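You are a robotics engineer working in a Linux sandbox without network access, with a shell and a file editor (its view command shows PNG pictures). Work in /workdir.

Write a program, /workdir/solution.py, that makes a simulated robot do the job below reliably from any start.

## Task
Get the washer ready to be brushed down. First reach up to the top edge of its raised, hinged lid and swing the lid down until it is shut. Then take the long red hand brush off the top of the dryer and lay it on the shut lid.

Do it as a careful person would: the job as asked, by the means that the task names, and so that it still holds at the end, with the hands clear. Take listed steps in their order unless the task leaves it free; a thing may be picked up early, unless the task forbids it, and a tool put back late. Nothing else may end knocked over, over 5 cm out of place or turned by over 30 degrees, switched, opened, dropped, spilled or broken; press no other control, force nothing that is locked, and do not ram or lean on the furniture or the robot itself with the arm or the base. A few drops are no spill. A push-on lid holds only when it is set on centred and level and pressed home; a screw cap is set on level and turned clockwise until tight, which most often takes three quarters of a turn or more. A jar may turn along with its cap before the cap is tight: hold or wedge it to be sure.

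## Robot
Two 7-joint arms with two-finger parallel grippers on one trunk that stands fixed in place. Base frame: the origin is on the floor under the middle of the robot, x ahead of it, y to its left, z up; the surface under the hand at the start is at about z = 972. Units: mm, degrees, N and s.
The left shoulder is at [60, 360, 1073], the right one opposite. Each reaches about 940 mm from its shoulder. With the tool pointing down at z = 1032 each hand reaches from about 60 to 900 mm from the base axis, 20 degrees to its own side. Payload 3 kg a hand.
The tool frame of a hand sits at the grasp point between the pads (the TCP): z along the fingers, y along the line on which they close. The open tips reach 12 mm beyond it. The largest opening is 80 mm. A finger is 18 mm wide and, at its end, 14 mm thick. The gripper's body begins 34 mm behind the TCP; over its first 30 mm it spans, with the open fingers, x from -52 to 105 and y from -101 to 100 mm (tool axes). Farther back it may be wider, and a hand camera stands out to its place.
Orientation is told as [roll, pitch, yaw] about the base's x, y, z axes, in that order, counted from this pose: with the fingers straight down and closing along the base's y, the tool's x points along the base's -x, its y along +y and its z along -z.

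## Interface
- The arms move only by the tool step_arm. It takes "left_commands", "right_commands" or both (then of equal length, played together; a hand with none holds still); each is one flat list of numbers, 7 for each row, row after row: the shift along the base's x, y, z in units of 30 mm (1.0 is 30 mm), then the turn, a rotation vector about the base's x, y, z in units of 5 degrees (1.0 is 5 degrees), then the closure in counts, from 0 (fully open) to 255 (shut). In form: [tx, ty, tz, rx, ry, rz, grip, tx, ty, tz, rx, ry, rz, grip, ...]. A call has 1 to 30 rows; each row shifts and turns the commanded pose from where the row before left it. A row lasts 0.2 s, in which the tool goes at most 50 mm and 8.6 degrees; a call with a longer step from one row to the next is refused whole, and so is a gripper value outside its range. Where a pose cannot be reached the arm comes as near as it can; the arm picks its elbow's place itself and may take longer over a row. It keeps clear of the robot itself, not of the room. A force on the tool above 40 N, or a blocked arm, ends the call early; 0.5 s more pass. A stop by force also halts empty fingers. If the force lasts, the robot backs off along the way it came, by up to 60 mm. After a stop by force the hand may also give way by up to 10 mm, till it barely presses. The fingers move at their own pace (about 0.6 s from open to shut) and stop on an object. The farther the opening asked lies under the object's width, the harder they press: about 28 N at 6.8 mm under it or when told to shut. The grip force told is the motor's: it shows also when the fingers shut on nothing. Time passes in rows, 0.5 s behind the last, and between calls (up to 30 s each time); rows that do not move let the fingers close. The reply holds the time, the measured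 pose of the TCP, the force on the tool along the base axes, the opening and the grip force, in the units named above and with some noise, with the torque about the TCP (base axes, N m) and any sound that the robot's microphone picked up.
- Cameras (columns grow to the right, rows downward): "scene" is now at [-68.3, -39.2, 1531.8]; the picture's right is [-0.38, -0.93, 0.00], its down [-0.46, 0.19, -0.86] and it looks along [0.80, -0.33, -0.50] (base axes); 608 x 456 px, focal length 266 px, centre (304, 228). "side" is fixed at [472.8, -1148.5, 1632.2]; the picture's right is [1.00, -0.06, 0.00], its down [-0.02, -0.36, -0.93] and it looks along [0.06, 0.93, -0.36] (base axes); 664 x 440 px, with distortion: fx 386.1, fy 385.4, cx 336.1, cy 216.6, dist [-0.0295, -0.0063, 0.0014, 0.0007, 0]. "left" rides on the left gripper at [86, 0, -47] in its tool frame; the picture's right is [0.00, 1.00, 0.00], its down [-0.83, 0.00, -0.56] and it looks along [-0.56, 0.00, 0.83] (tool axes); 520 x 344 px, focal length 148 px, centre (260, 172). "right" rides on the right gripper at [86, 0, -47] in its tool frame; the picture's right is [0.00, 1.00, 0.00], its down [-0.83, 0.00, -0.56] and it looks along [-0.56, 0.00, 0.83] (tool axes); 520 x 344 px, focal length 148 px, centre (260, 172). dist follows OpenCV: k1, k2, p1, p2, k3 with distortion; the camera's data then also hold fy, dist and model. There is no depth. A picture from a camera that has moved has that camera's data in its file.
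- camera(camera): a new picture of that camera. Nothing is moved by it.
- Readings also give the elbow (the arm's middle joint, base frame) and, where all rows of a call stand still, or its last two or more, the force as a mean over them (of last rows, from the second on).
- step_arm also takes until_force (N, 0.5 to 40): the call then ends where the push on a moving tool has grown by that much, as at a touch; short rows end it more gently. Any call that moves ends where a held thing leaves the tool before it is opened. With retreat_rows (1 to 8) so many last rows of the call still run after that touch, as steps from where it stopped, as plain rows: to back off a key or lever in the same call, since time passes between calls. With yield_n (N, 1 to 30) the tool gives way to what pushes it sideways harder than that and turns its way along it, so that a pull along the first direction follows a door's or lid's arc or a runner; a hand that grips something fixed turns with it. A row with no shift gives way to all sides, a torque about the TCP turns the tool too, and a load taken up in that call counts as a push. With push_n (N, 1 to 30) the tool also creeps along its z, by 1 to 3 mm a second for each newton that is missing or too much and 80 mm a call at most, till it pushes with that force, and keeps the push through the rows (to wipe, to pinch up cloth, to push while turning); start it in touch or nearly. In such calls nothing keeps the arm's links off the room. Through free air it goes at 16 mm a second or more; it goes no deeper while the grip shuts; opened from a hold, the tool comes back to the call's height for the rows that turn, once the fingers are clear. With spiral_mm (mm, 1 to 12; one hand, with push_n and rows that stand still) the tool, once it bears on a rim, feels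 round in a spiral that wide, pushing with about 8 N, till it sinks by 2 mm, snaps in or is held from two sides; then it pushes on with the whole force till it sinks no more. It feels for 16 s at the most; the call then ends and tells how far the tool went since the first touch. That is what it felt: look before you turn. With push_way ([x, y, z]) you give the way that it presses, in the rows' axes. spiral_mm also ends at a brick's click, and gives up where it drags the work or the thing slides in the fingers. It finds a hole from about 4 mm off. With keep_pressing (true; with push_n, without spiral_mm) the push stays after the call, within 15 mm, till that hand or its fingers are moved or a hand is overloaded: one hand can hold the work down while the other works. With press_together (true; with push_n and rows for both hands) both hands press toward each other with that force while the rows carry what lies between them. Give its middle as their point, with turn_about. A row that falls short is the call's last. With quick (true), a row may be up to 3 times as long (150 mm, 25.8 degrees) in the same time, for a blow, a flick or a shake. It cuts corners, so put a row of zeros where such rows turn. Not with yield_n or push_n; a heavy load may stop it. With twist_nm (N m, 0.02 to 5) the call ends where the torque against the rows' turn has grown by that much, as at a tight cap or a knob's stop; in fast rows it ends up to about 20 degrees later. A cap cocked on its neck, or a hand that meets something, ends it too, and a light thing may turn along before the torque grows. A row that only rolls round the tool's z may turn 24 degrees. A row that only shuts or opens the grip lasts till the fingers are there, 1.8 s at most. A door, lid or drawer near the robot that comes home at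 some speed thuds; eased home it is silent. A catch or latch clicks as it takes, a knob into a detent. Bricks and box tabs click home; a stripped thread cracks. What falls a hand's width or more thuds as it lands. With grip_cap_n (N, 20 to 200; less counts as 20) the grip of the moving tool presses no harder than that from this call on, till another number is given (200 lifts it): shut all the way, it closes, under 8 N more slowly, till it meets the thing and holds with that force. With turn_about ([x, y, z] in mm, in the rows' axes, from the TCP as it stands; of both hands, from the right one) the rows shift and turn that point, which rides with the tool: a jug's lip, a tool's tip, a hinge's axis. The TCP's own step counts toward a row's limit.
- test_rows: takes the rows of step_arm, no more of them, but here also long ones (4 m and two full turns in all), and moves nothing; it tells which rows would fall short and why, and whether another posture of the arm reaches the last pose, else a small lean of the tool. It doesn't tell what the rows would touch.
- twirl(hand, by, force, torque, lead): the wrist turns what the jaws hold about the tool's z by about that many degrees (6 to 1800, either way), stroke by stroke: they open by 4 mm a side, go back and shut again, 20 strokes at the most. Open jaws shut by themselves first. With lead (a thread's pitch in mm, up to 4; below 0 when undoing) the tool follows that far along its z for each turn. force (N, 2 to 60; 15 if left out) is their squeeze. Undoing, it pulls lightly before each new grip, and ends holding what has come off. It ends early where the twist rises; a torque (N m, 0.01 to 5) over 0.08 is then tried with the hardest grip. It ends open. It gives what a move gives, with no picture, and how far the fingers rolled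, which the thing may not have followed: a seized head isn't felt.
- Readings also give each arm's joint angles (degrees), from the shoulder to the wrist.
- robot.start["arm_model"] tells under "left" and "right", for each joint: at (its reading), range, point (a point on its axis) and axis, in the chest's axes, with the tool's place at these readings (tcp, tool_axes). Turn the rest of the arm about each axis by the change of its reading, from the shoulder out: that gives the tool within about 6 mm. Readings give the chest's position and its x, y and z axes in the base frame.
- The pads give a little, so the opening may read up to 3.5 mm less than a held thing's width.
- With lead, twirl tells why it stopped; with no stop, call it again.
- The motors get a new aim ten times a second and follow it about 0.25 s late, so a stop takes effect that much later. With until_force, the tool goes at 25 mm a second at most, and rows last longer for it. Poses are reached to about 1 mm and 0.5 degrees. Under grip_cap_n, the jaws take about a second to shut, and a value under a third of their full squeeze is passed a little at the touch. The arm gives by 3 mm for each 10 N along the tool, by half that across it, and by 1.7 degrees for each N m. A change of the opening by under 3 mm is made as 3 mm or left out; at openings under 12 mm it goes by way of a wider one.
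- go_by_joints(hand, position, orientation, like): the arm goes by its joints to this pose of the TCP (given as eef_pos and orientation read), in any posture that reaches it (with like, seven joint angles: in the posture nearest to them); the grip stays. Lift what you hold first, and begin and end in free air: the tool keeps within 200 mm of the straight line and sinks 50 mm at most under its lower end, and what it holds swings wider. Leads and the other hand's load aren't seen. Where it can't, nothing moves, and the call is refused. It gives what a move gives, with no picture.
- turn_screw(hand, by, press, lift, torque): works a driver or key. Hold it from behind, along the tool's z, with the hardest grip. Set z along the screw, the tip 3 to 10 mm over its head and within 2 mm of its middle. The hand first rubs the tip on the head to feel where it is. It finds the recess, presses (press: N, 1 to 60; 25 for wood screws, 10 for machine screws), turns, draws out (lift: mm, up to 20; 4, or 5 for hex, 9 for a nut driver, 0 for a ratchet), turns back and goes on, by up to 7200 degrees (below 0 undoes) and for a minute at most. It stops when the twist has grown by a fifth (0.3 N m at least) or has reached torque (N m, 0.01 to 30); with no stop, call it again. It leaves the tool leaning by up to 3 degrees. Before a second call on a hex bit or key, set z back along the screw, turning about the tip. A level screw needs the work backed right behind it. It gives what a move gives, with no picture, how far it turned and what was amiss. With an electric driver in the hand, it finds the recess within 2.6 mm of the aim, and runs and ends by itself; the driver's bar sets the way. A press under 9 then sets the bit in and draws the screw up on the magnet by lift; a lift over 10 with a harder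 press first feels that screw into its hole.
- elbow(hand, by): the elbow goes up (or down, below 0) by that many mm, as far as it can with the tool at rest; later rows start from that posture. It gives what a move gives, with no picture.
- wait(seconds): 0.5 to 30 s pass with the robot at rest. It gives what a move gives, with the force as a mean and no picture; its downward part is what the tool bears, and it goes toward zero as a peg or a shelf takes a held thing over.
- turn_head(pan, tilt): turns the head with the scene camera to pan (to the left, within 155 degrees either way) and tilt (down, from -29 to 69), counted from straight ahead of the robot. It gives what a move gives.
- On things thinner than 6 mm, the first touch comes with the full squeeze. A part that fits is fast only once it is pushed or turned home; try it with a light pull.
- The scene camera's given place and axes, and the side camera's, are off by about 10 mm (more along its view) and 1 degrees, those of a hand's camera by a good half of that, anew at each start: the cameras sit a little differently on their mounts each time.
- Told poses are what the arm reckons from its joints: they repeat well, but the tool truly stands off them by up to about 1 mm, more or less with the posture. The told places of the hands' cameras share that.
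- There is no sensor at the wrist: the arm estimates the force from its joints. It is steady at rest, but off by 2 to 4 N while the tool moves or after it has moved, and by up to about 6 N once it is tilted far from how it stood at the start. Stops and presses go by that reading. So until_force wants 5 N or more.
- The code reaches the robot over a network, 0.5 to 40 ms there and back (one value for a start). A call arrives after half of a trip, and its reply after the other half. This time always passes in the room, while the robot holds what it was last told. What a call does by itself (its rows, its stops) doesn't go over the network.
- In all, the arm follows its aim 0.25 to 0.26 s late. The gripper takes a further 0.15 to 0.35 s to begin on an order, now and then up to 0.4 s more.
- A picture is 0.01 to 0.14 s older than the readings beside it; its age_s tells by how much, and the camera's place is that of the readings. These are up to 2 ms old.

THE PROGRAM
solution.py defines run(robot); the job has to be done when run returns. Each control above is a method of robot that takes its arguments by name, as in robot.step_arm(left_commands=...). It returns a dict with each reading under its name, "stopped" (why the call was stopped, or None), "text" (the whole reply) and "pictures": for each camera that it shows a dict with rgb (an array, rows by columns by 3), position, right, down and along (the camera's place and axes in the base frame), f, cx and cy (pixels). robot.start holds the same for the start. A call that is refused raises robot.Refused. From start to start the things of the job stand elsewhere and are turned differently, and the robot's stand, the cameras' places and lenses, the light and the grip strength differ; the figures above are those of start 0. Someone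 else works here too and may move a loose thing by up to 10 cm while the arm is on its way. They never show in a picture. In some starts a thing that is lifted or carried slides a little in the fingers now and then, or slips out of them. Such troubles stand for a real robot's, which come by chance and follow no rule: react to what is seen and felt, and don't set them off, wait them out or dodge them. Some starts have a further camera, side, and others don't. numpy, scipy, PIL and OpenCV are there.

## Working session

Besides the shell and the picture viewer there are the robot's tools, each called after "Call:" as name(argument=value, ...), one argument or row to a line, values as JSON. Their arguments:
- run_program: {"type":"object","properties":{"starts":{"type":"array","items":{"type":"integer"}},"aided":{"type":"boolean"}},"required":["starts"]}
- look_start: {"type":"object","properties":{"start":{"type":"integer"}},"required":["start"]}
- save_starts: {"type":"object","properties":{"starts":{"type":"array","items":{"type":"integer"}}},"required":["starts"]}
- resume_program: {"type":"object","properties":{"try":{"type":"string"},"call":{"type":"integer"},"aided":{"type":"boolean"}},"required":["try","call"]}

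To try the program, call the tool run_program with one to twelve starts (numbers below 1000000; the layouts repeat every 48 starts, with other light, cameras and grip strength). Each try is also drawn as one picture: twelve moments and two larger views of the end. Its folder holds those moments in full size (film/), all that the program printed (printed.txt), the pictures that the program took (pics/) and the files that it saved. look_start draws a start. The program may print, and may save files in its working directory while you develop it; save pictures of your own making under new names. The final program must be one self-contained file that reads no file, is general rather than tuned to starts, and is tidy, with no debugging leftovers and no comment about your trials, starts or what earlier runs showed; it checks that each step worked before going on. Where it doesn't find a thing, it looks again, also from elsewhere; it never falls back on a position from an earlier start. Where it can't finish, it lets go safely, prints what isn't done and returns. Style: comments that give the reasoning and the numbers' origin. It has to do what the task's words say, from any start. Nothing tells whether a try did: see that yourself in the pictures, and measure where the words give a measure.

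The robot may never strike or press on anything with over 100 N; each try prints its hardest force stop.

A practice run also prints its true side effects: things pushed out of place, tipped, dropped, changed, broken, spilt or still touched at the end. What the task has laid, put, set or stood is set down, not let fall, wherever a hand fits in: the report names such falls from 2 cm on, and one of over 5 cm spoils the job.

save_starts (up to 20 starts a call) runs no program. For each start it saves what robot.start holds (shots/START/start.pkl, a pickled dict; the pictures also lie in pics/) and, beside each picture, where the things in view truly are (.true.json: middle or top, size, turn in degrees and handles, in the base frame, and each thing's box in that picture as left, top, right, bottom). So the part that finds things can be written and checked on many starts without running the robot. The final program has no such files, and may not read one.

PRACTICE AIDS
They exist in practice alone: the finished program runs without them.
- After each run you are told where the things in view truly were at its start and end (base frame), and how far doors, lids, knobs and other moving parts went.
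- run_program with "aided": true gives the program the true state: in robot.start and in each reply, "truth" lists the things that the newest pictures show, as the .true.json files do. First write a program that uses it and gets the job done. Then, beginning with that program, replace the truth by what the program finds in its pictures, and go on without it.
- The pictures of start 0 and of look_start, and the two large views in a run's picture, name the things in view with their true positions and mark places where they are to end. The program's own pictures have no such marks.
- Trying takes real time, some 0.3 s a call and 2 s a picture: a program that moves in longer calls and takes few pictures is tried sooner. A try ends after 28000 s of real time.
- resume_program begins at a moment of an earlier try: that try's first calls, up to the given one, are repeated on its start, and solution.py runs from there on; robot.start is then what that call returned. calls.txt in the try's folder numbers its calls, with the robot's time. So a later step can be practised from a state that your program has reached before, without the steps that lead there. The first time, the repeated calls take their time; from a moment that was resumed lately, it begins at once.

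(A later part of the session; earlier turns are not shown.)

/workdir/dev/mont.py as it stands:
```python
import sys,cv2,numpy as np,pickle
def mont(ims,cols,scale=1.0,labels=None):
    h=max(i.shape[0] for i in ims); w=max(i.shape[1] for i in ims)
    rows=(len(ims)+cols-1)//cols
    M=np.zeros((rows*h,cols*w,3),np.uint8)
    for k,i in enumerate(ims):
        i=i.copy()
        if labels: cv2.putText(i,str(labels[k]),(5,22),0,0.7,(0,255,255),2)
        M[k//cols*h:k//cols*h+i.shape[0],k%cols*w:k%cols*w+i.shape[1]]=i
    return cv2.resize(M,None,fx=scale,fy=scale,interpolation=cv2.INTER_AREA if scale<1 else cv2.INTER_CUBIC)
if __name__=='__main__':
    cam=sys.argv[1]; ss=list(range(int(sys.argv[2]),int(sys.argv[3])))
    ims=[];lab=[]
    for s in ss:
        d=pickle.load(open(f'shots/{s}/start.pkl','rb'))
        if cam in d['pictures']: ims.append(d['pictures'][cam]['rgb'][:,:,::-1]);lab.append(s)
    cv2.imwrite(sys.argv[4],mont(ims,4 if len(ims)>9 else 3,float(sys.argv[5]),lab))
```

View /workdir/dev/m1.png

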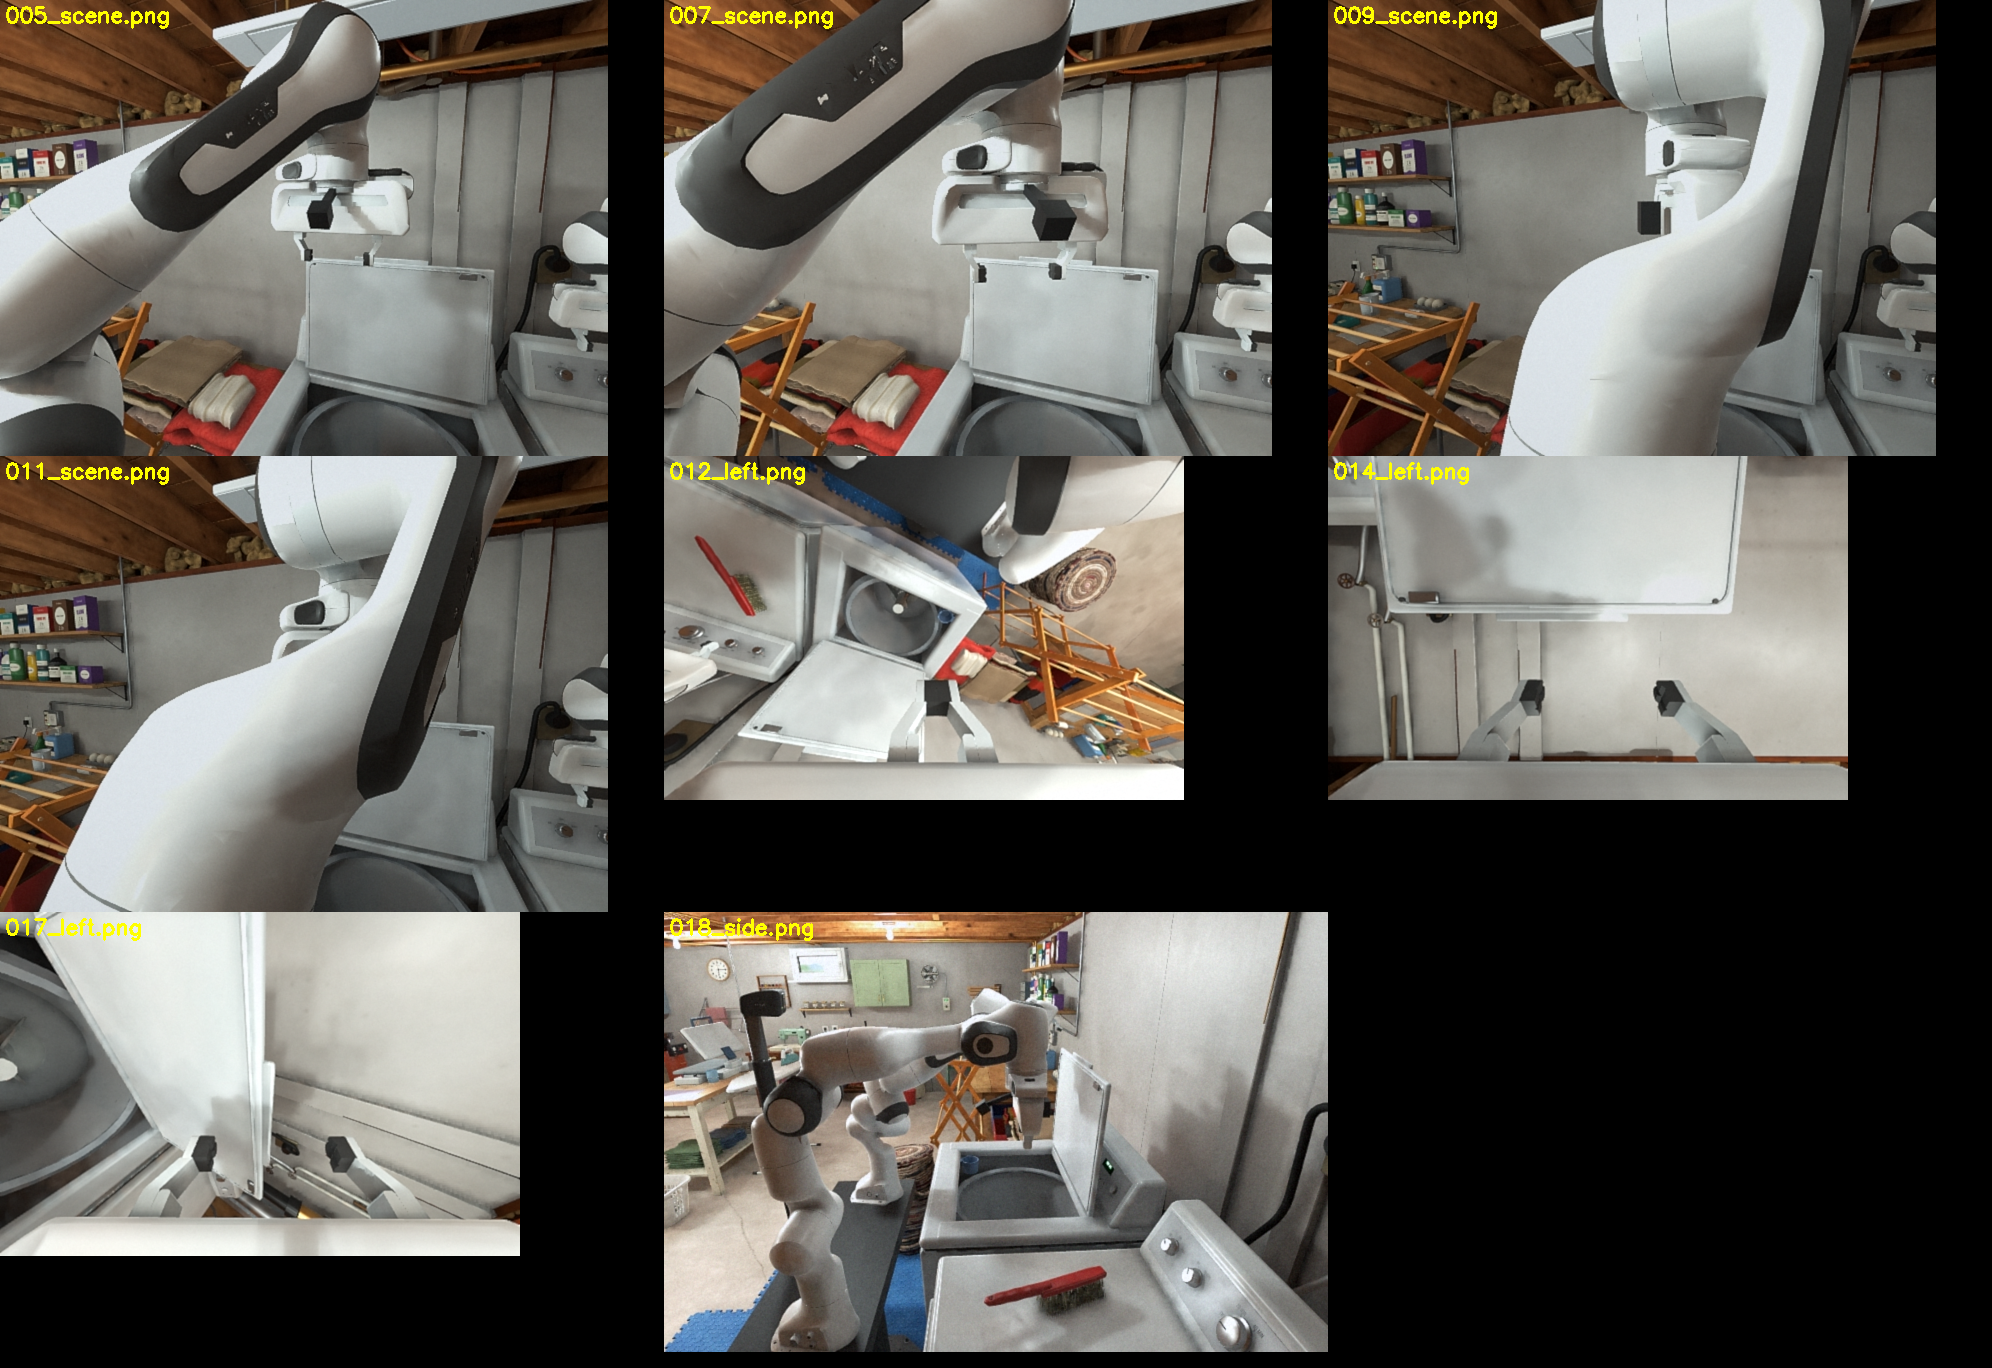

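```bash
cd /workdir; cat > dev/xbase.py <<'E'
import numpy as np
from scipy.spatial.transform import Rotation as Ro
np.set_printoptions(precision=1,suppress=True,linewidth=200)
R0=np.diag([-1.,1,-1])
def rot(rpy): return Ro.from_euler('xyz',rpy,degrees=True).as_matrix()@R0
def Rz(a): return Ro.from_euler('z',a,degrees=True).as_matrix()
class B:
    def __init__(s,robot): s.r=robot; s.last=robot.start; s.g={'left':0,'right':0}; s.T={}; s.upd(robot.start)
    def upd(s,r):
        t=r.get('truth') or []
        if isinstance(t,dict): t=t.get('things',[])
        for x in t: s.T[x['name']]=x
    def pose(s,h): return np.array(s.last[h+'_eef_pos']),rot(s.last[h+'_orientation'])
    def show(s,h,tag=''):
        L=s.last
        ex=[l for l in L['text'].split('\n') if not l.startswith(('left','right','chest','head','clock'))]
        print(tag,L['clock'],L[h+'_eef_pos'],L[h+'_orientation'],'F',L[h+'_contact_force'],'w',L[h+'_grip_width'],L[h+'_gripper_force'],'q',np.round(L[h+'_joint angles']),L['stopped'],ex)
    def path(s,h,poses,g=None,step=45,turn=8,tag='',hold=0,**kw):
        if g is not None: s.g[h]=g
        p0,Ra=s.pose(h); rows=[]
        for p,R in poses:
            d=np.array(p)-p0; w=Ro.from_matrix(R@Ra.T).as_rotvec(degrees=True)
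            n=int(max(1,np.ceil(np.linalg.norm(d)/step),np.ceil(np.linalg.norm(w)/turn)))
            rows+=[list(d/n/30)+list(w/n/5)+[s.g[h]]]*n
            p0,Ra=np.array(p,float),R
        rows+=[[0]*6+[s.g[h]]]*hold
        for i in range(0,len(rows),30):
            s.last=s.r.step_arm(**{h+'_commands':[float(x) for r in rows[i:i+30] for x in r]},**kw)
            if s.last['stopped']: break
        s.show(h,tag)
    def go(s,h,p,R,**kw): s.path(h,[(p,R)],**kw)
    def cam(s,c):
        r=s.r.camera(camera=c); s.upd(r); return r['pictures'][c]
    def lid(s,c='scene'):
        s.cam(c); a=s.T['washer lid']['now']; print('   lid',a); return a
E
cat > dev/x.py <<'E'
def run(robot):
    b=B(robot); H=np.array(b.T['washer lid']['pivot'])
    def pt(a,r,n,y=80):
        a=np.radians(a); return H+np.array([-np.cos(a)*r+np.sin(a)*n,y,np.sin(a)*r+np.cos(a)*n])
    R=rot([0,-55,0])
    b.go('left',[600,300,1450],R,g=255)
    b.go('left',pt(92,470,25),R)
    b.cam('left');b.cam('side')
    b.go('left',pt(92,400,25),R,until_force=8,step=3,tag='down')
    b.cam('left');b.lid('side')
    p,_=b.pose('left'); r0=(p-H)@(pt(92,1,0,0)-H); print('r',r0)
    for a in (89,86,82,76,70,60):
        R=rot([0,-55+min(55,(92-a)*1.5),0])
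        b.go('left',pt(a,r0-min(15,(92-a)*.6),25),R,step=8,hold=2,tag=str(a))
        b.lid('side')
    p,R=b.pose('left')
    b.go('left',p+[30,0,80],R)
    b.lid('side');robot.wait(seconds=3);b.lid('side');b.cam('scene')
E
cat dev/xbase.py dev/x.py > solution.py
```

```text
(no output)
```

Call:
run_program(
  starts=[0],
  aided=true,
)

```text
start 0: the program ran to its end; ended at 27 s after 24 calls; force stops 0; side effects: none; picture: runs/005_start0/film.png
truly, at the start (base frame, mm): washer lid middle [796.0, 49.0, 1189.0], turned to 92.0 degrees (shut 0.0, open 104.0); hand brush middle [607.0, -532.0, 1011.0], turned 18.0 degrees; washer start button middle [862.0, -190.0, 1056.0], slid to -0.0 (shut 0.0, open 5.0); dryer heat dial middle [904.0, -456.0, 1058.0], turned to 0.0 degrees (shut 0.0, open 120.0)
truly, at the end (base frame, mm): washer lid middle [583.0, 49.0, 985.0], turned to -0.0 degrees (shut 0.0, open 104.0); hand brush middle [607.0, -532.0, 1011.0], turned 18.0 degrees; washer temperature dial middle [858.0, 190.0, 1058.0], turned to 0.0 degrees (shut 0.0, open 120.0); washer cycle dial middle [858.0, 55.0, 1058.0], turned to 0.0 degrees (shut 0.0, open 250.0); washer start button middle [862.0, -190.0, 1056.0], slid to -0.0 (shut 0.0, open 5.0); dryer heat dial middle [904.0, -456.0, 1058.0], turned to 0.0 degrees (shut 0.0, open 120.0); washer load size dial middle [858.0, 295.0, 1058.0], turned to 60.0 degrees (shut 0.0, open 120.0)
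truly, parts that move: washer lid turns from 0 (shut) to 104 (open) degrees: 92 at the start, -0 to 92 on the way, -0 at the end; washer start button slides from 0 (shut) to 5 (open) mm: -0 at the start, -0 to -0 on the way, -0 at the end; dryer heat dial turns from 0 (shut) to 120 (open) degrees: 0 at the start, 0 to 0 on the way, 0 at the end; washer temperature dial turns from 0 (shut) to 120 (open) degrees: 0 at the start, 0 to 0 on the way, 0 at the end; washer cycle dial turns from 0 (shut) to 250 (open) degrees: 0 at the start, 0 to 0 on the way, 0 at the end; washer load size dial turns from 0 (shut) to 120 (open) degrees: 60 at the start, 60 to 60 on the way, 60 at the end
 1.9 [599.4, 300.5, 1450.2] [0.4, -54.9, -0.4] F [1.9, -1.0, -1.7] w 0.0 20.7 q [  1. -24.   5. 111.  -6.  39.   9.] None []
 4.7 [820.1, 135.4, 1451.3] [-0.3, -55.1, 0.3] F [1.4, -0.2, -1.0] w 0.0 21.0 q [ 15.  38.  14.  28. -30.  63.  22.] None []
down 9.4 [825.0, 131.4, 1400.0] [-0.2, -55.0, 0.2] F [3.7, 1.3, -2.5] w 0.0 21.7 q [ 10.  27.  14.  56. -30.  48.  30.] stopped in row 21 (left hand): the force on the tool changed by as much as was asked; the commanded pose now lies on the row's line, as far along as the tool got ["stopped in row 21 (left hand): the force on the tool changed by as much as was asked; the commanded pose now lies on the row's line, as far along as the tool got"]
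   lid 91.8
r 417.03786541791794
89 11.0 [805.7, 130.6, 1400.1] [0.3, -50.7, -0.3] F [3.5, -0.5, 1.2] w 0.0 21.7 q [ 10.  24.  15.  57. -28.  53.  28.] None []
   lid 89.5
86 12.6 [784.2, 129.9, 1397.5] [0.1, -45.9, -0.2] F [1.5, 0.1, -0.7] w 0.0 21.6 q [  9.  22.  16.  59. -25.  58.  27.] None []
   lid 86.2
82 14.3 [754.2, 129.4, 1395.8] [-0.3, -39.7, 0.3] F [-0.8, 1.9, 1.6] w 0.0 21.5 q [  9.  19.  17.  60. -22.  65.  26.] None []
   lid 70.8
76 16.5 [715.1, 130.3, 1384.6] [0.3, -31.3, 0.0] F [2.5, 0.0, -0.7] w 0.0 21.0 q [  9.  15.  18.  63. -18.  74.  25.] None ['heard: click']
   lid -0.0
70 18.6 [673.0, 130.1, 1372.1] [-0.1, -21.8, 0.1] F [2.4, 1.3, -0.2] w 0.0 21.4 q [  8.  12.  18.  64. -13.  84.  25.] None []
   lid -0.0
60 21.4 [607.9, 130.2, 1345.5] [-0.2, -7.4, 0.2] F [0.5, 0.3, -1.4] w 0.0 21.6 q [ 7.  8. 19. 69. -6. 96. 25.] None []
   lid -0.0
 22.9 [626.5, 130.5, 1394.7] [-0.1, -7.2, 0.1] F [0.5, -0.2, -0.6] w 0.0 21.7 q [ 16.  28.  18.  30. -13. 116.  24.] None []
   lid -0.0
   lid -0.0
```

View /workdir/runs/005_start0/film.png

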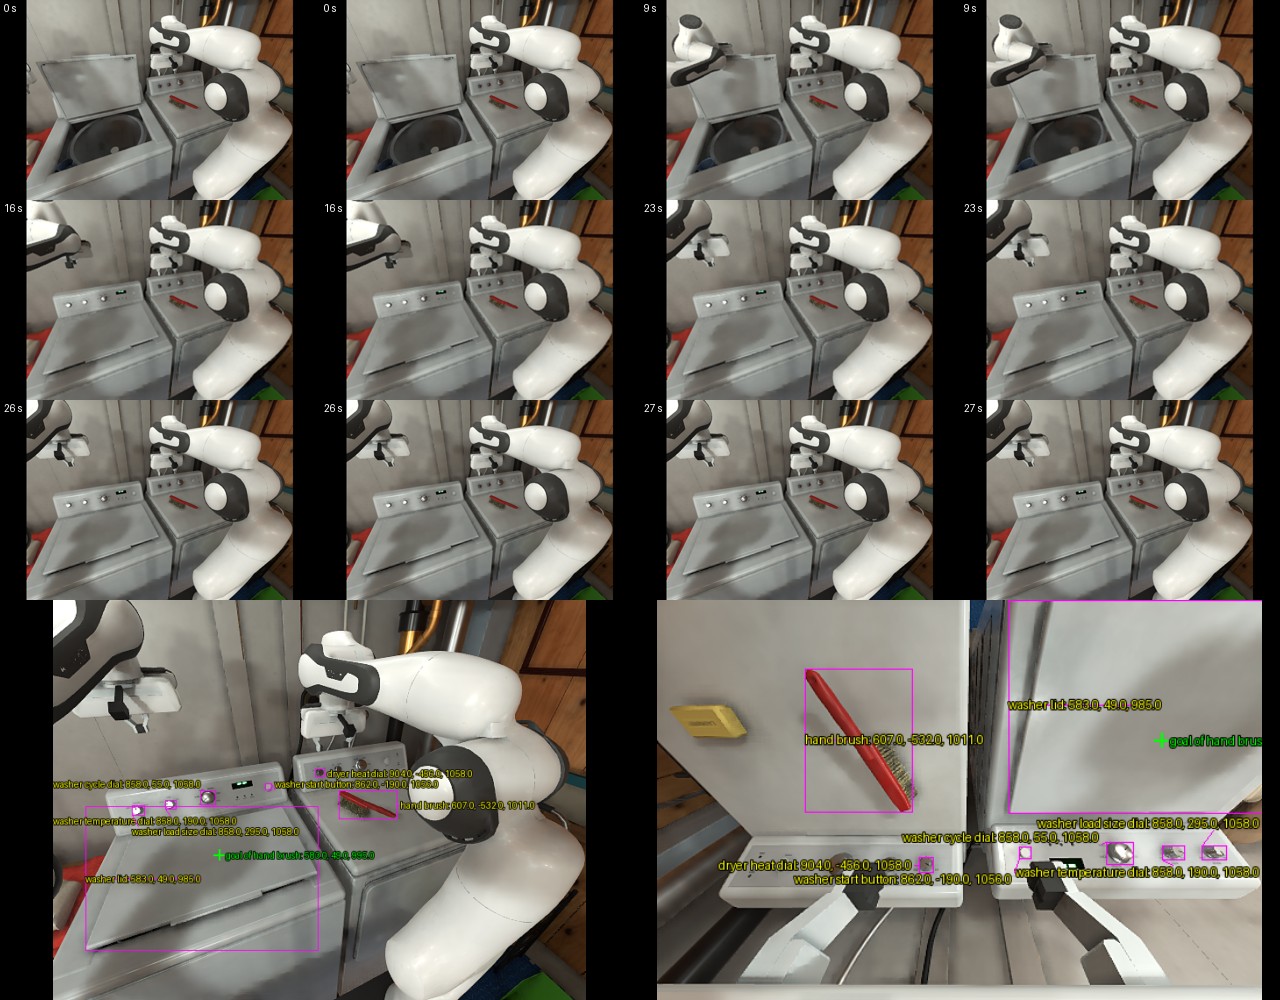

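```bash
cd /workdir; cat runs/005_start0/calls.txt | tr '\n' ';'; ls runs/005_start0/pics runs/005_start0/film; cat > dev/mp.py <<'E'
import sys,glob,cv2
sys.path.insert(0,'/workdir/dev')
from mont import mont
# usage: mp.py run cols scale patterns...
run=glob.glob(f'/workdir/runs/{sys.argv[1]}*')[0]
fs=[]
for p in sys.argv[4:]: fs+=sorted(glob.glob(f'{run}/pics/*{p}*.png'))
if len(sys.argv)==4: fs=[f for f in sorted(glob.glob(f'{run}/pics/*.png')) if '/000_' not in f]
cv2.imwrite('/workdir/dev/m1.png',mont([cv2.imread(f) for f in fs],int(sys.argv[2]),float(sys.argv[3]),[f.split('/')[-1][:-4] for f in fs]))
E
```

```text
1 1.9 s step_arm;2 4.7 s step_arm;3 4.7 s camera;4 4.8 s camera;5 9.4 s step_arm;6 9.4 s camera;7 9.5 s camera;8 11.0 s step_arm;9 11.0 s camera;10 12.6 s step_arm;11 12.6 s camera;12 14.3 s step_arm;13 14.3 s camera;14 16.5 s step_arm;15 16.5 s camera;16 18.6 s step_arm;17 18.6 s camera;18 21.4 s step_arm;19 21.4 s camera;20 22.9 s step_arm;21 22.9 s camera;22 26.4 s wait;23 26.5 s camera;24 26.5 s camera;runs/005_start0/film:
00_0s.png
01_0s.png
02_9s.png
03_9s.png
04_16s.png
05_16s.png
06_23s.png
07_23s.png
08_26s.png
09_26s.png
10_27s.png
11_27s.png

runs/005_start0/pics:
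000_left.json
000_left.png
000_right.json
000_right.png
000_scene.json
000_scene.png
000_side.json
000_side.png
003_left.json
003_left.png
004_side.json
004_side.png
007_left.json
007_left.png
008_side.json
008_side.png
010_side.json
010_side.png
012_side.json
012_side.png
014_side.json
014_side.png
017_side.json
017_side.png
019_side.json
019_side.png
021_side.json
021_side.png
024_side.json
024_side.png
026_side.json
026_side.png
027_scene.json
027_scene.png
```

```bash
cd /workdir; cat > dev/x.py <<'E'
def run(robot):
    b=B(robot); H=np.array([788,50,984.])
    R=rot([0,0,0]); h='left'
    b.go(h,[450,250,1150],R,g=255,tag='-')
    def probe(name,p,d,dist,R=R):
        p=np.array(p,float);d=np.array(d,float)
        b.go(h,[p[0],p[1],1035],R,tag='-');b.go(h,p,R,hold=2,tag='-');f0=np.array(b.last[h+'_contact_force'])
        b.go(h,p+d*dist,R,step=2,until_force=6,tag='-')
        st=b.last['stopped']
        r=robot.wait(seconds=0.5)
        print('##',name,np.array(r[h+'_eef_pos'])-[788,50,0],np.array(r[h+'_contact_force'])-f0,bool(st))
        b.go(h,p,R,tag='-');b.go(h,[p[0],p[1],1035],R,tag='-')
    dn=[0,0,-1]
    probe('lid r200',[588,130,1015],dn,30)
    probe('lid r380',[408,130,1015],dn,30)
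    probe('tab r418',[788-418,100,1015],dn,50)
    probe('ledge r440',[788-440,100,1000],dn,40)
    probe('ledge r470',[788-470,100,1000],dn,40)
    probe('ledge r440 y+200',[788-425,250,1000],dn,40)
    probe('side ledge',[550,50+325,1000],dn,40)
    probe('tab edge',[788-440,100,990],[1,0,0],30)
    probe('lid edge',[788-435,250,990],[1,0,0],40)
    probe('lid side',[550,50+335,994],[0,-1,0],50)
    probe('tab side',[788-416,50+160,990],[0,-1,0],70)
    for p,rpy in (([300,200,1100],[0,0,0]),([300,250,1100],[0,0,-90]),([330,150,1060],[0,-25,0])):
        b.go(h,p,rot(rpy),g=0,hold=3,tag='-');b.cam(h)
    b.go(h,[450,360,1250],R,g=0,tag='-')
    h='right'
    for p,rpy in (([600,-530,1150],[0,0,18]),([620,-520,1070],[0,0,18]),([640,-520,1120],[0,0,108]),([600,-520,1110],[0,-35,108])):
        b.go(h,p,rot(rpy),g=0,hold=2,tag='-');b.cam(h)
E
cat dev/xbase.py dev/x.py > solution.py
```

```text
(no output)
```

Call:
resume_program(
  try="runs/005_start0",
  call=24,
  aided=true,
)

```text
start 0: the program ran to its end; ended at 141 s after 82 calls; force stops 0; side effects: none; picture: runs/006_start0/film.png
truly, at the start (base frame, mm): washer lid middle [796.0, 49.0, 1189.0], turned to 92.0 degrees (shut 0.0, open 104.0); hand brush middle [607.0, -532.0, 1011.0], turned 18.0 degrees; washer start button middle [862.0, -190.0, 1056.0], slid to -0.0 (shut 0.0, open 5.0); dryer heat dial middle [904.0, -456.0, 1058.0], turned to 0.0 degrees (shut 0.0, open 120.0)
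truly, at the end (base frame, mm): washer lid middle [583.0, 49.0, 985.0], turned to -0.0 degrees (shut 0.0, open 104.0); hand brush middle [607.0, -532.0, 1011.0], turned 18.0 degrees; dryer wrinkle care dial middle [904.0, -556.0, 1058.0], turned to 0.0 degrees (shut 0.0, open 60.0); dryer heat dial middle [904.0, -456.0, 1058.0], turned to 0.0 degrees (shut 0.0, open 120.0); laundry soap bar middle [550.0, -845.0, 987.0], turned -90.0 degrees; dryer timer dial middle [904.0, -696.0, 1058.0], turned to -0.0 degrees (shut 0.0, open 180.0); washer start button middle [862.0, -190.0, 1056.0], slid to -0.0 (shut 0.0, open 5.0)
truly, parts that move: washer lid turns from 0 (shut) to 104 (open) degrees: 92 at the start, -0 to 92 on the way, -0 at the end; washer start button slides from 0 (shut) to 5 (open) mm: -0 at the start, -0 to -0 on the way, -0 at the end; dryer heat dial turns from 0 (shut) to 120 (open) degrees: 0 at the start, 0 to 0 on the way, 0 at the end; washer temperature dial turns from 0 (shut) to 120 (open) degrees: 0 at the start, 0 to 0 on the way, 0 at the end; washer cycle dial turns from 0 (shut) to 250 (open) degrees: 0 at the start, 0 to 0 on the way, 0 at the end; washer load size dial turns from 0 (shut) to 120 (open) degrees: 60 at the start, 60 to 60 on the way, 60 at the end; dryer wrinkle care dial turns from 0 (shut) to 60 (open) degrees: 0 at the start, 0 to 0 on the way, 0 at the end; dryer timer dial turns from 0 (shut) to 180 (open) degrees: -0 at the start, -0 to -0 on the way, -0 at the end
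 in row 26 (left hand): the force on the tool changed by as much as was asked; the commanded pose now lies on the row's line, as far along as the tool got"]
## lid side [-237.6  291.5  993.8] [-0.4  1.7 -0.8] True
- 110.5 [549.9, 385.2, 994.0] [-0.1, -0.1, 0.0] F [1.0, -0.5, -0.9] w 0.0 21.4 q [  2.  -4.  -4. 136.  -0.  48.  -3.] None []
- 111.3 [549.6, 384.7, 1034.7] [0.2, 0.3, 0.0] F [1.4, -0.3, 1.3] w 0.0 21.0 q [  2.  -7.  -4. 132.  -1.  55.  -2.] None []
- 113.2 [372.8, 210.0, 1034.9] [0.0, 0.0, 0.2] F [-0.4, -1.9, 0.6] w 0.0 21.4 q [ 14. -35.  11. 157.   8.  58.  20.] None []
- 114.3 [371.8, 210.1, 989.7] [0.0, 0.1, 0.1] F [0.7, 0.0, 0.0] w 0.0 21.5 q [ 14. -30.  12. 161.   8.  49.  20.] None []
- 119.2 [372.4, 173.2, 989.6] [0.0, 0.1, 0.1] F [2.1, -0.1, -1.1] w 0.0 21.6 q [ 16. -27.  16. 158.   9.  48.  24.] stopped in row 22 (left hand): the force on the tool changed by as much as was asked; the commanded pose now lies on the row's line, as far along as the tool got ["stopped in row 22 (left hand): the force on the tool changed by as much as was asked; the commanded pose now lies on the row's line, as far along as the tool got"]
## tab side [-415.6  123.2  989.6] [ 1.2 -0.7 -1.1] True
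- 121.0 [370.6, 209.3, 990.4] [-0.4, -0.3, -0.4] F [1.7, 1.0, -0.8] w 0.0 21.9 q [ 14. -31.  12. 161.   8.  49.  19.] None []
- 121.7 [373.0, 211.3, 1035.6] [0.3, -0.2, 0.1] F [1.5, -0.9, -1.6] w 0.0 21.1 q [ 14. -35.  12. 157.   7.  58.  20.] None []
- 123.4 [300.1, 199.1, 1099.8] [0.3, 0.3, 0.2] F [0.5, -0.2, 0.5] w 79.9 0.0 q [ 18. -51.  13. 156.  10.  75.  24.] None []
- 127.0 [300.4, 249.5, 1099.5] [-0.4, -0.1, -90.1] F [-0.3, -0.6, -0.7] w 79.9 0.0 q [ 38. -57. -11. 160.  -9.  77. -56.] None []
- 130.5 [329.9, 149.8, 1059.5] [0.3, -25.0, 0.0] F [1.8, -1.1, -0.5] w 79.9 0.0 q [ 18. -53.  29. 168.  10.  42.  34.] None []
- 132.6 [450.8, 360.8, 1250.3] [-0.2, 0.3, -0.3] F [1.6, 0.9, -0.4] w 79.9 0.0 q [  5. -29.  -4. 121.  -2.  88.   1.] None []
- 134.8 [600.1, -530.4, 1150.3] [0.1, 0.2, 17.9] F [-0.8, -1.8, -0.6] w 79.9 0.1 q [ -8.   1. -10. 106.   0.  74. -36.] None []
- 136.1 [619.9, -519.0, 1070.4] [-0.2, -0.2, 17.9] F [-1.2, 0.7, 0.4] w 79.9 0.1 q [ -7.   6.  -9. 111.   1.  62. -34.] None []
- 139.5 [640.1, -520.8, 1119.3] [-0.1, 0.1, 108.0] F [-1.7, -1.2, 0.6] w 79.9 0.0 q [ -11.    8.   -5.  102.    1.   70. -124.] None []
- 141.4 [600.3, -519.5, 1109.8] [-0.2, -35.1, 108.4] F [-0.2, 0.2, 0.4] w 79.9 0.0 q [ -21.   16.   -6.   91.   26.   98. -137.] None []
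```

```bash
cd /workdir; grep '##' runs/006_start0/printed.txt; python3 dev/mp.py 006 3 1.2 left right; ls runs/006_start0/pics | grep png; grep -h -A0 soap shots/2/pics/*.true.json | python3 -c "
import sys,json
for l in sys.stdin:
    for t in json.loads(l)['things']:
        if 'soap' in t['name']: print(t)
" | head -1
```

```text
## lid r200 [-199.4   80.3 1004.1] [-0.1  1.6 -0.3] True
## lid r380 [-379.8   79.7 1004.4] [-0.4  0.3 -0.3] True
## tab r418 [-417.7   49.4 1003.2] [0.3 0.  0.7] True
## ledge r440 [-439.7   49.2  984.2] [-2.   1.7  3. ] True
## ledge r470 [-470.    50.2  984.2] [-0.5  0.1  3.1] True
## ledge r440 y+200 [-425.2  199.9  984.2] [ 0.3 -1.9 -0.7] True
## side ledge [-237.3  324.8  986.5] [ 1.  -0.1 -0.6] True
## tab edge [-424.7   49.9  990. ] [-0.1 -0.4 -0.2] True
## lid edge [-411.8  200.3  990.5] [-1.7 -0.8  1.3] True
## lid side [-237.6  291.5  993.8] [-0.4  1.7 -0.8] True
## tab side [-415.6  123.2  989.6] [ 1.2 -0.7 -1.1] True
028_scene.png
111_left.png
114_left.png
116_left.png
120_right.png
122_right.png
124_right.png
126_right.png
{'name': 'laundry soap bar', 'centre': [610.0, -650.0, 987.0], 'size': [90.0, 56.0, 30.0], 'yaw': -90.0, 'tilt': 0, 'foot_top_z': [972.0, 1002.0]}Traceback (most recent call last):
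  File "<string>", line 4, in <module>
    for t in json.loads(l)['things']:
             ~~~~~~~~~~^^^
    return _default_decoder.decode(s)
           ~~~~~~~~~~~~~~~~~~~~~~~^^^
    obj, end = self.raw_decode(s, idx=_w(s, 0).end())
               ~~~~~~~~~~~~~~~^^^^^^^^^^^^^^^^^^^^^^^
    raise JSONDecodeError("Expecting value", s, err.value) from None
json.decoder.JSONDecodeError: Expecting value: line 1 column 1 (char 0)
```

View /workdir/dev/m1.png

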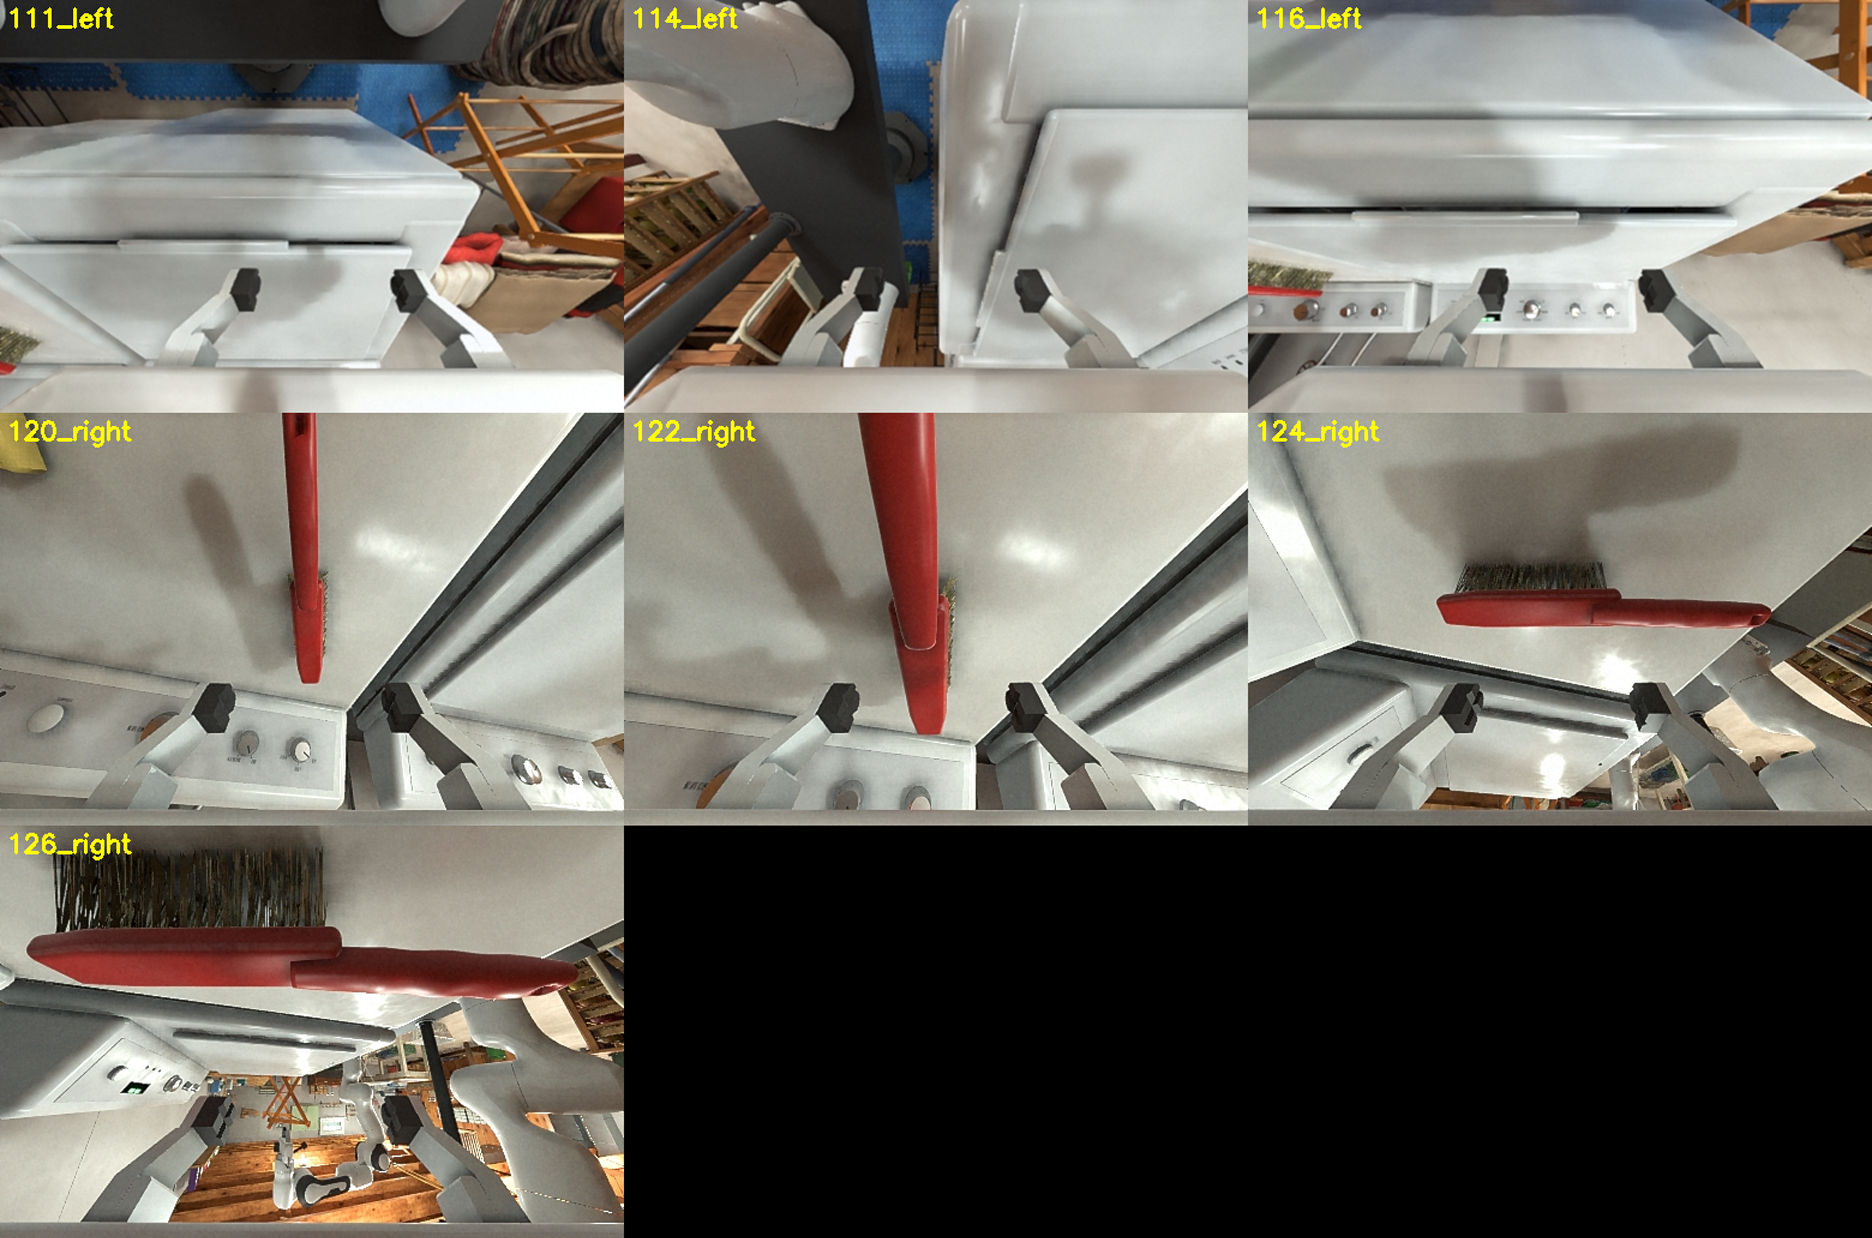

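```bash
cd /workdir; cat > dev/x.py <<'E'
def run(robot):
    b=B(robot); b.cam('scene'); H=np.array(b.T['washer lid']['pivot']); h='left'
    y=float(np.clip(360-H[1]-200,-85,85)) if H[1]<330 else 85
    def pt(a,r,n):
        a=np.radians(a); return H+np.array([-np.cos(a)*r+np.sin(a)*n,y,np.sin(a)*r+np.cos(a)*n])
    def Rt(th): return rot([0,th-90,0])@Rz(90)
    def hook(a,th,s=22,press=0):
        R=Rt(th); return pt(a,416-press,-2)+(s-12)*R[:,2]-40*R[:,1],R
    def carry(a,th,s=24,op=80):
        R=Rt(th);ph=np.radians(a-th)
        if ph>0: low=-(6+s*np.sin(ph))/np.cos(ph)
        else: low=min(0,-14*np.sin(ph)-6*np.cos(ph))
        return pt(a,416,-2)+(s-12)*R[:,2]+(low+op/2)*R[:,1],R
    p,R=hook(92,30)
    b.go(h,p+[-150,0,25],R,g=0)
    b.cam('left');b.cam('side')
    b.go(h,p+[0,0,20],R,step=20)
    b.cam('left');b.lid('side')
    b.go(h,p+[0,0,-15],R,until_force=8,step=3,tag='down')
    print('contact',b.pose(h)[0]-p)
    b.cam('left');b.lid('side')
    for a in (89,86,82):
        b.go(h,*hook(a,30,press=3),step=8,hold=2,tag=str(a));b.lid('side')
    for a,th in ((78,33),(72,45),(66,55),(60,60)):
        b.go(h,*carry(a,th),step=12,turn=3,hold=2,tag=str(a));b.lid('left')
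    for op in (60,40,25):
        b.go(h,*carry(60,60,op=op),g=int(255*(1-op/80)),step=4,tag='op')
    b.go(h,*carry(60,60,op=16),g=255,hold=3,tag='shut');b.lid('left');b.cam('side')
    for op in (25,40,60,80):
        b.go(h,*carry(60,60,op=op),g=int(255*(1-op/80)),step=4,tag='op')
    for a in (50,40,30,20,12,6,3.2):
        b.go(h,*carry(a,57),step=12,turn=3,hold=2,tag=str(a));b.lid('side')
    b.cam('left')
    for k in range(6):
        p,R=b.pose(h);b.go(h,p+[-4,0,0],R,step=2,hold=1,tag='out');b.lid('side')
    b.cam('left')
    p,R=b.pose(h);b.go(h,p+[-10,0,80],R);b.lid('side')
E
cat dev/xbase.py dev/x.py > solution.py
```

```text
(no output)
```

Call:
run_program(
  starts=[0],
  aided=true,
)

```text
start 0: the program ran to its end; ended at 51 s after 64 calls; force stops 0; side effects: none; picture: runs/007_start0/film.png
truly, at the start (base frame, mm): washer lid middle [796.0, 49.0, 1189.0], turned to 92.0 degrees (shut 0.0, open 104.0); hand brush middle [607.0, -532.0, 1011.0], turned 18.0 degrees; washer start button middle [862.0, -190.0, 1056.0], slid to -0.0 (shut 0.0, open 5.0); dryer heat dial middle [904.0, -456.0, 1058.0], turned to 0.0 degrees (shut 0.0, open 120.0)
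truly, at the end (base frame, mm): washer lid middle [583.0, 49.0, 992.0], turned to 2.1 degrees (shut 0.0, open 104.0); hand brush middle [607.0, -532.0, 1011.0], turned 18.0 degrees; washer start button middle [862.0, -190.0, 1056.0], slid to -0.0 (shut 0.0, open 5.0); dryer heat dial middle [904.0, -456.0, 1058.0], turned to 0.0 degrees (shut 0.0, open 120.0)
truly, parts that move: washer lid turns from 0 (shut) to 104 (open) degrees: 92 at the start, 2.1 to 92 on the way, 2.1 at the end; washer start button slides from 0 (shut) to 5 (open) mm: -0 at the start, -0 to -0 on the way, -0 at the end; dryer heat dial turns from 0 (shut) to 120 (open) degrees: 0 at the start, 0 to 0 on the way, 0 at the end; washer cycle dial turns from 0 (shut) to 250 (open) degrees: 0 at the start, 0 to 0 on the way, 0 at the end; washer temperature dial turns from 0 (shut) to 120 (open) degrees: 0 at the start, 0 to 0 on the way, 0 at the end; washer load size dial turns from 0 (shut) to 120 (open) degrees: 60 at the start, 60 to 60 on the way, 60 at the end
2. -62.] None []
   lid 59.9
op 26.0 [589.3, 135.1, 1336.1] [30.0, -0.2, -90.1] F [-1.5, -0.4, -4.9] w 25.7 2.3 q [ 15. -12.  10. 102. -12.  62. -62.] None []
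op 27.1 [596.7, 135.2, 1340.4] [29.9, -0.3, -90.1] F [-4.6, 0.7, -1.5] w 40.6 2.3 q [ 15. -10.  10. 100. -12.  63. -62.] None []
op 28.3 [605.4, 135.0, 1344.1] [30.0, 0.2, -90.1] F [-4.8, -0.9, -2.3] w 61.4 2.4 q [ 15.  -9.  10.  98. -12.  64. -62.] None []
op 29.4 [613.9, 135.4, 1349.0] [29.9, 0.2, -90.0] F [-3.4, 0.1, -3.7] w 79.9 0.1 q [ 15.  -7.  10.  95. -12.  65. -63.] None []
50 31.5 [556.0, 134.9, 1310.0] [33.0, 0.1, -89.9] F [-1.6, 0.6, -5.1] w 79.9 0.4 q [ 16. -19.  11. 114. -13.  55. -58.] None []
   lid 49.9
40 33.7 [507.1, 134.7, 1260.6] [33.0, 0.1, -89.9] F [-0.3, 0.2, -4.5] w 79.9 0.1 q [ 17. -27.  12. 128. -13.  50. -55.] None []
   lid 39.9
30 35.8 [466.5, 135.3, 1201.8] [33.0, 0.0, -89.9] F [-2.4, -1.6, -5.4] w 79.9 0.0 q [ 18. -33.  13. 141. -14.  44. -51.] None []
   lid 29.7
20 38.2 [436.7, 135.6, 1135.6] [33.0, 0.1, -89.9] F [-3.4, 2.0, -5.8] w 79.9 0.1 q [ 18. -36.  16. 152. -15.  36. -47.] None []
   lid 19.3
12 40.1 [421.8, 135.3, 1080.1] [33.5, -0.4, -90.3] F [1.5, -1.3, -8.9] w 79.9 0.0 q [ 17. -35.  18. 160. -17.  27. -42.] None []
   lid 11.2
6 41.9 [414.3, 134.7, 1036.7] [33.1, 0.0, -89.8] F [2.4, -2.1, -8.9] w 79.9 0.0 q [ 13. -32.  23. 163. -20.  20. -36.] None []
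   lid 5.1
3.2 43.2 [412.6, 134.5, 1018.1] [33.0, 0.0, -89.8] F [3.5, -2.6, -8.0] w 79.9 0.1 q [ 11. -30.  25. 164. -22.  17. -34.] None []
   lid 2.5
out 44.4 [407.5, 134.6, 1018.9] [32.9, 0.1, -89.9] F [-0.2, -0.8, -2.8] w 79.9 0.0 q [ 12. -31.  25. 165. -22.  18. -34.] None []
   lid 2.3
out 45.6 [404.0, 135.1, 1019.7] [32.6, 0.1, -89.8] F [4.2, -1.3, -0.6] w 79.9 0.1 q [ 13. -32.  24. 165. -21.  18. -34.] None []
   lid 2.1
out 46.7 [399.9, 134.6, 1019.4] [32.6, 0.1, -89.8] F [2.4, -1.5, -1.8] w 79.9 0.1 q [ 13. -32.  24. 166. -21.  19. -34.] None []
   lid 2.1
out 47.9 [395.5, 134.9, 1019.6] [32.6, 0.1, -89.8] F [2.6, -0.6, -1.1] w 79.9 0.0 q [ 14. -33.  24. 166. -20.  19. -34.] None []
   lid 2.1
out 49.0 [391.9, 135.2, 1019.5] [32.6, 0.1, -89.9] F [1.5, -0.6, 0.9] w 79.9 0.2 q [ 15. -34.  24. 167. -20.  19. -34.] None []
   lid 2.1
out 50.2 [388.1, 134.8, 1019.4] [32.6, 0.1, -89.8] F [1.1, 0.9, -0.3] w 79.9 0.0 q [ 15. -34.  24. 167. -20.  20. -34.] None []
   lid 2.1
 51.2 [377.7, 134.4, 1099.3] [32.5, 0.0, -89.9] F [1.1, 0.2, -1.9] w 79.9 0.1 q [ 24. -44.  17. 162. -14.  36. -41.] None []
   lid 2.1
```

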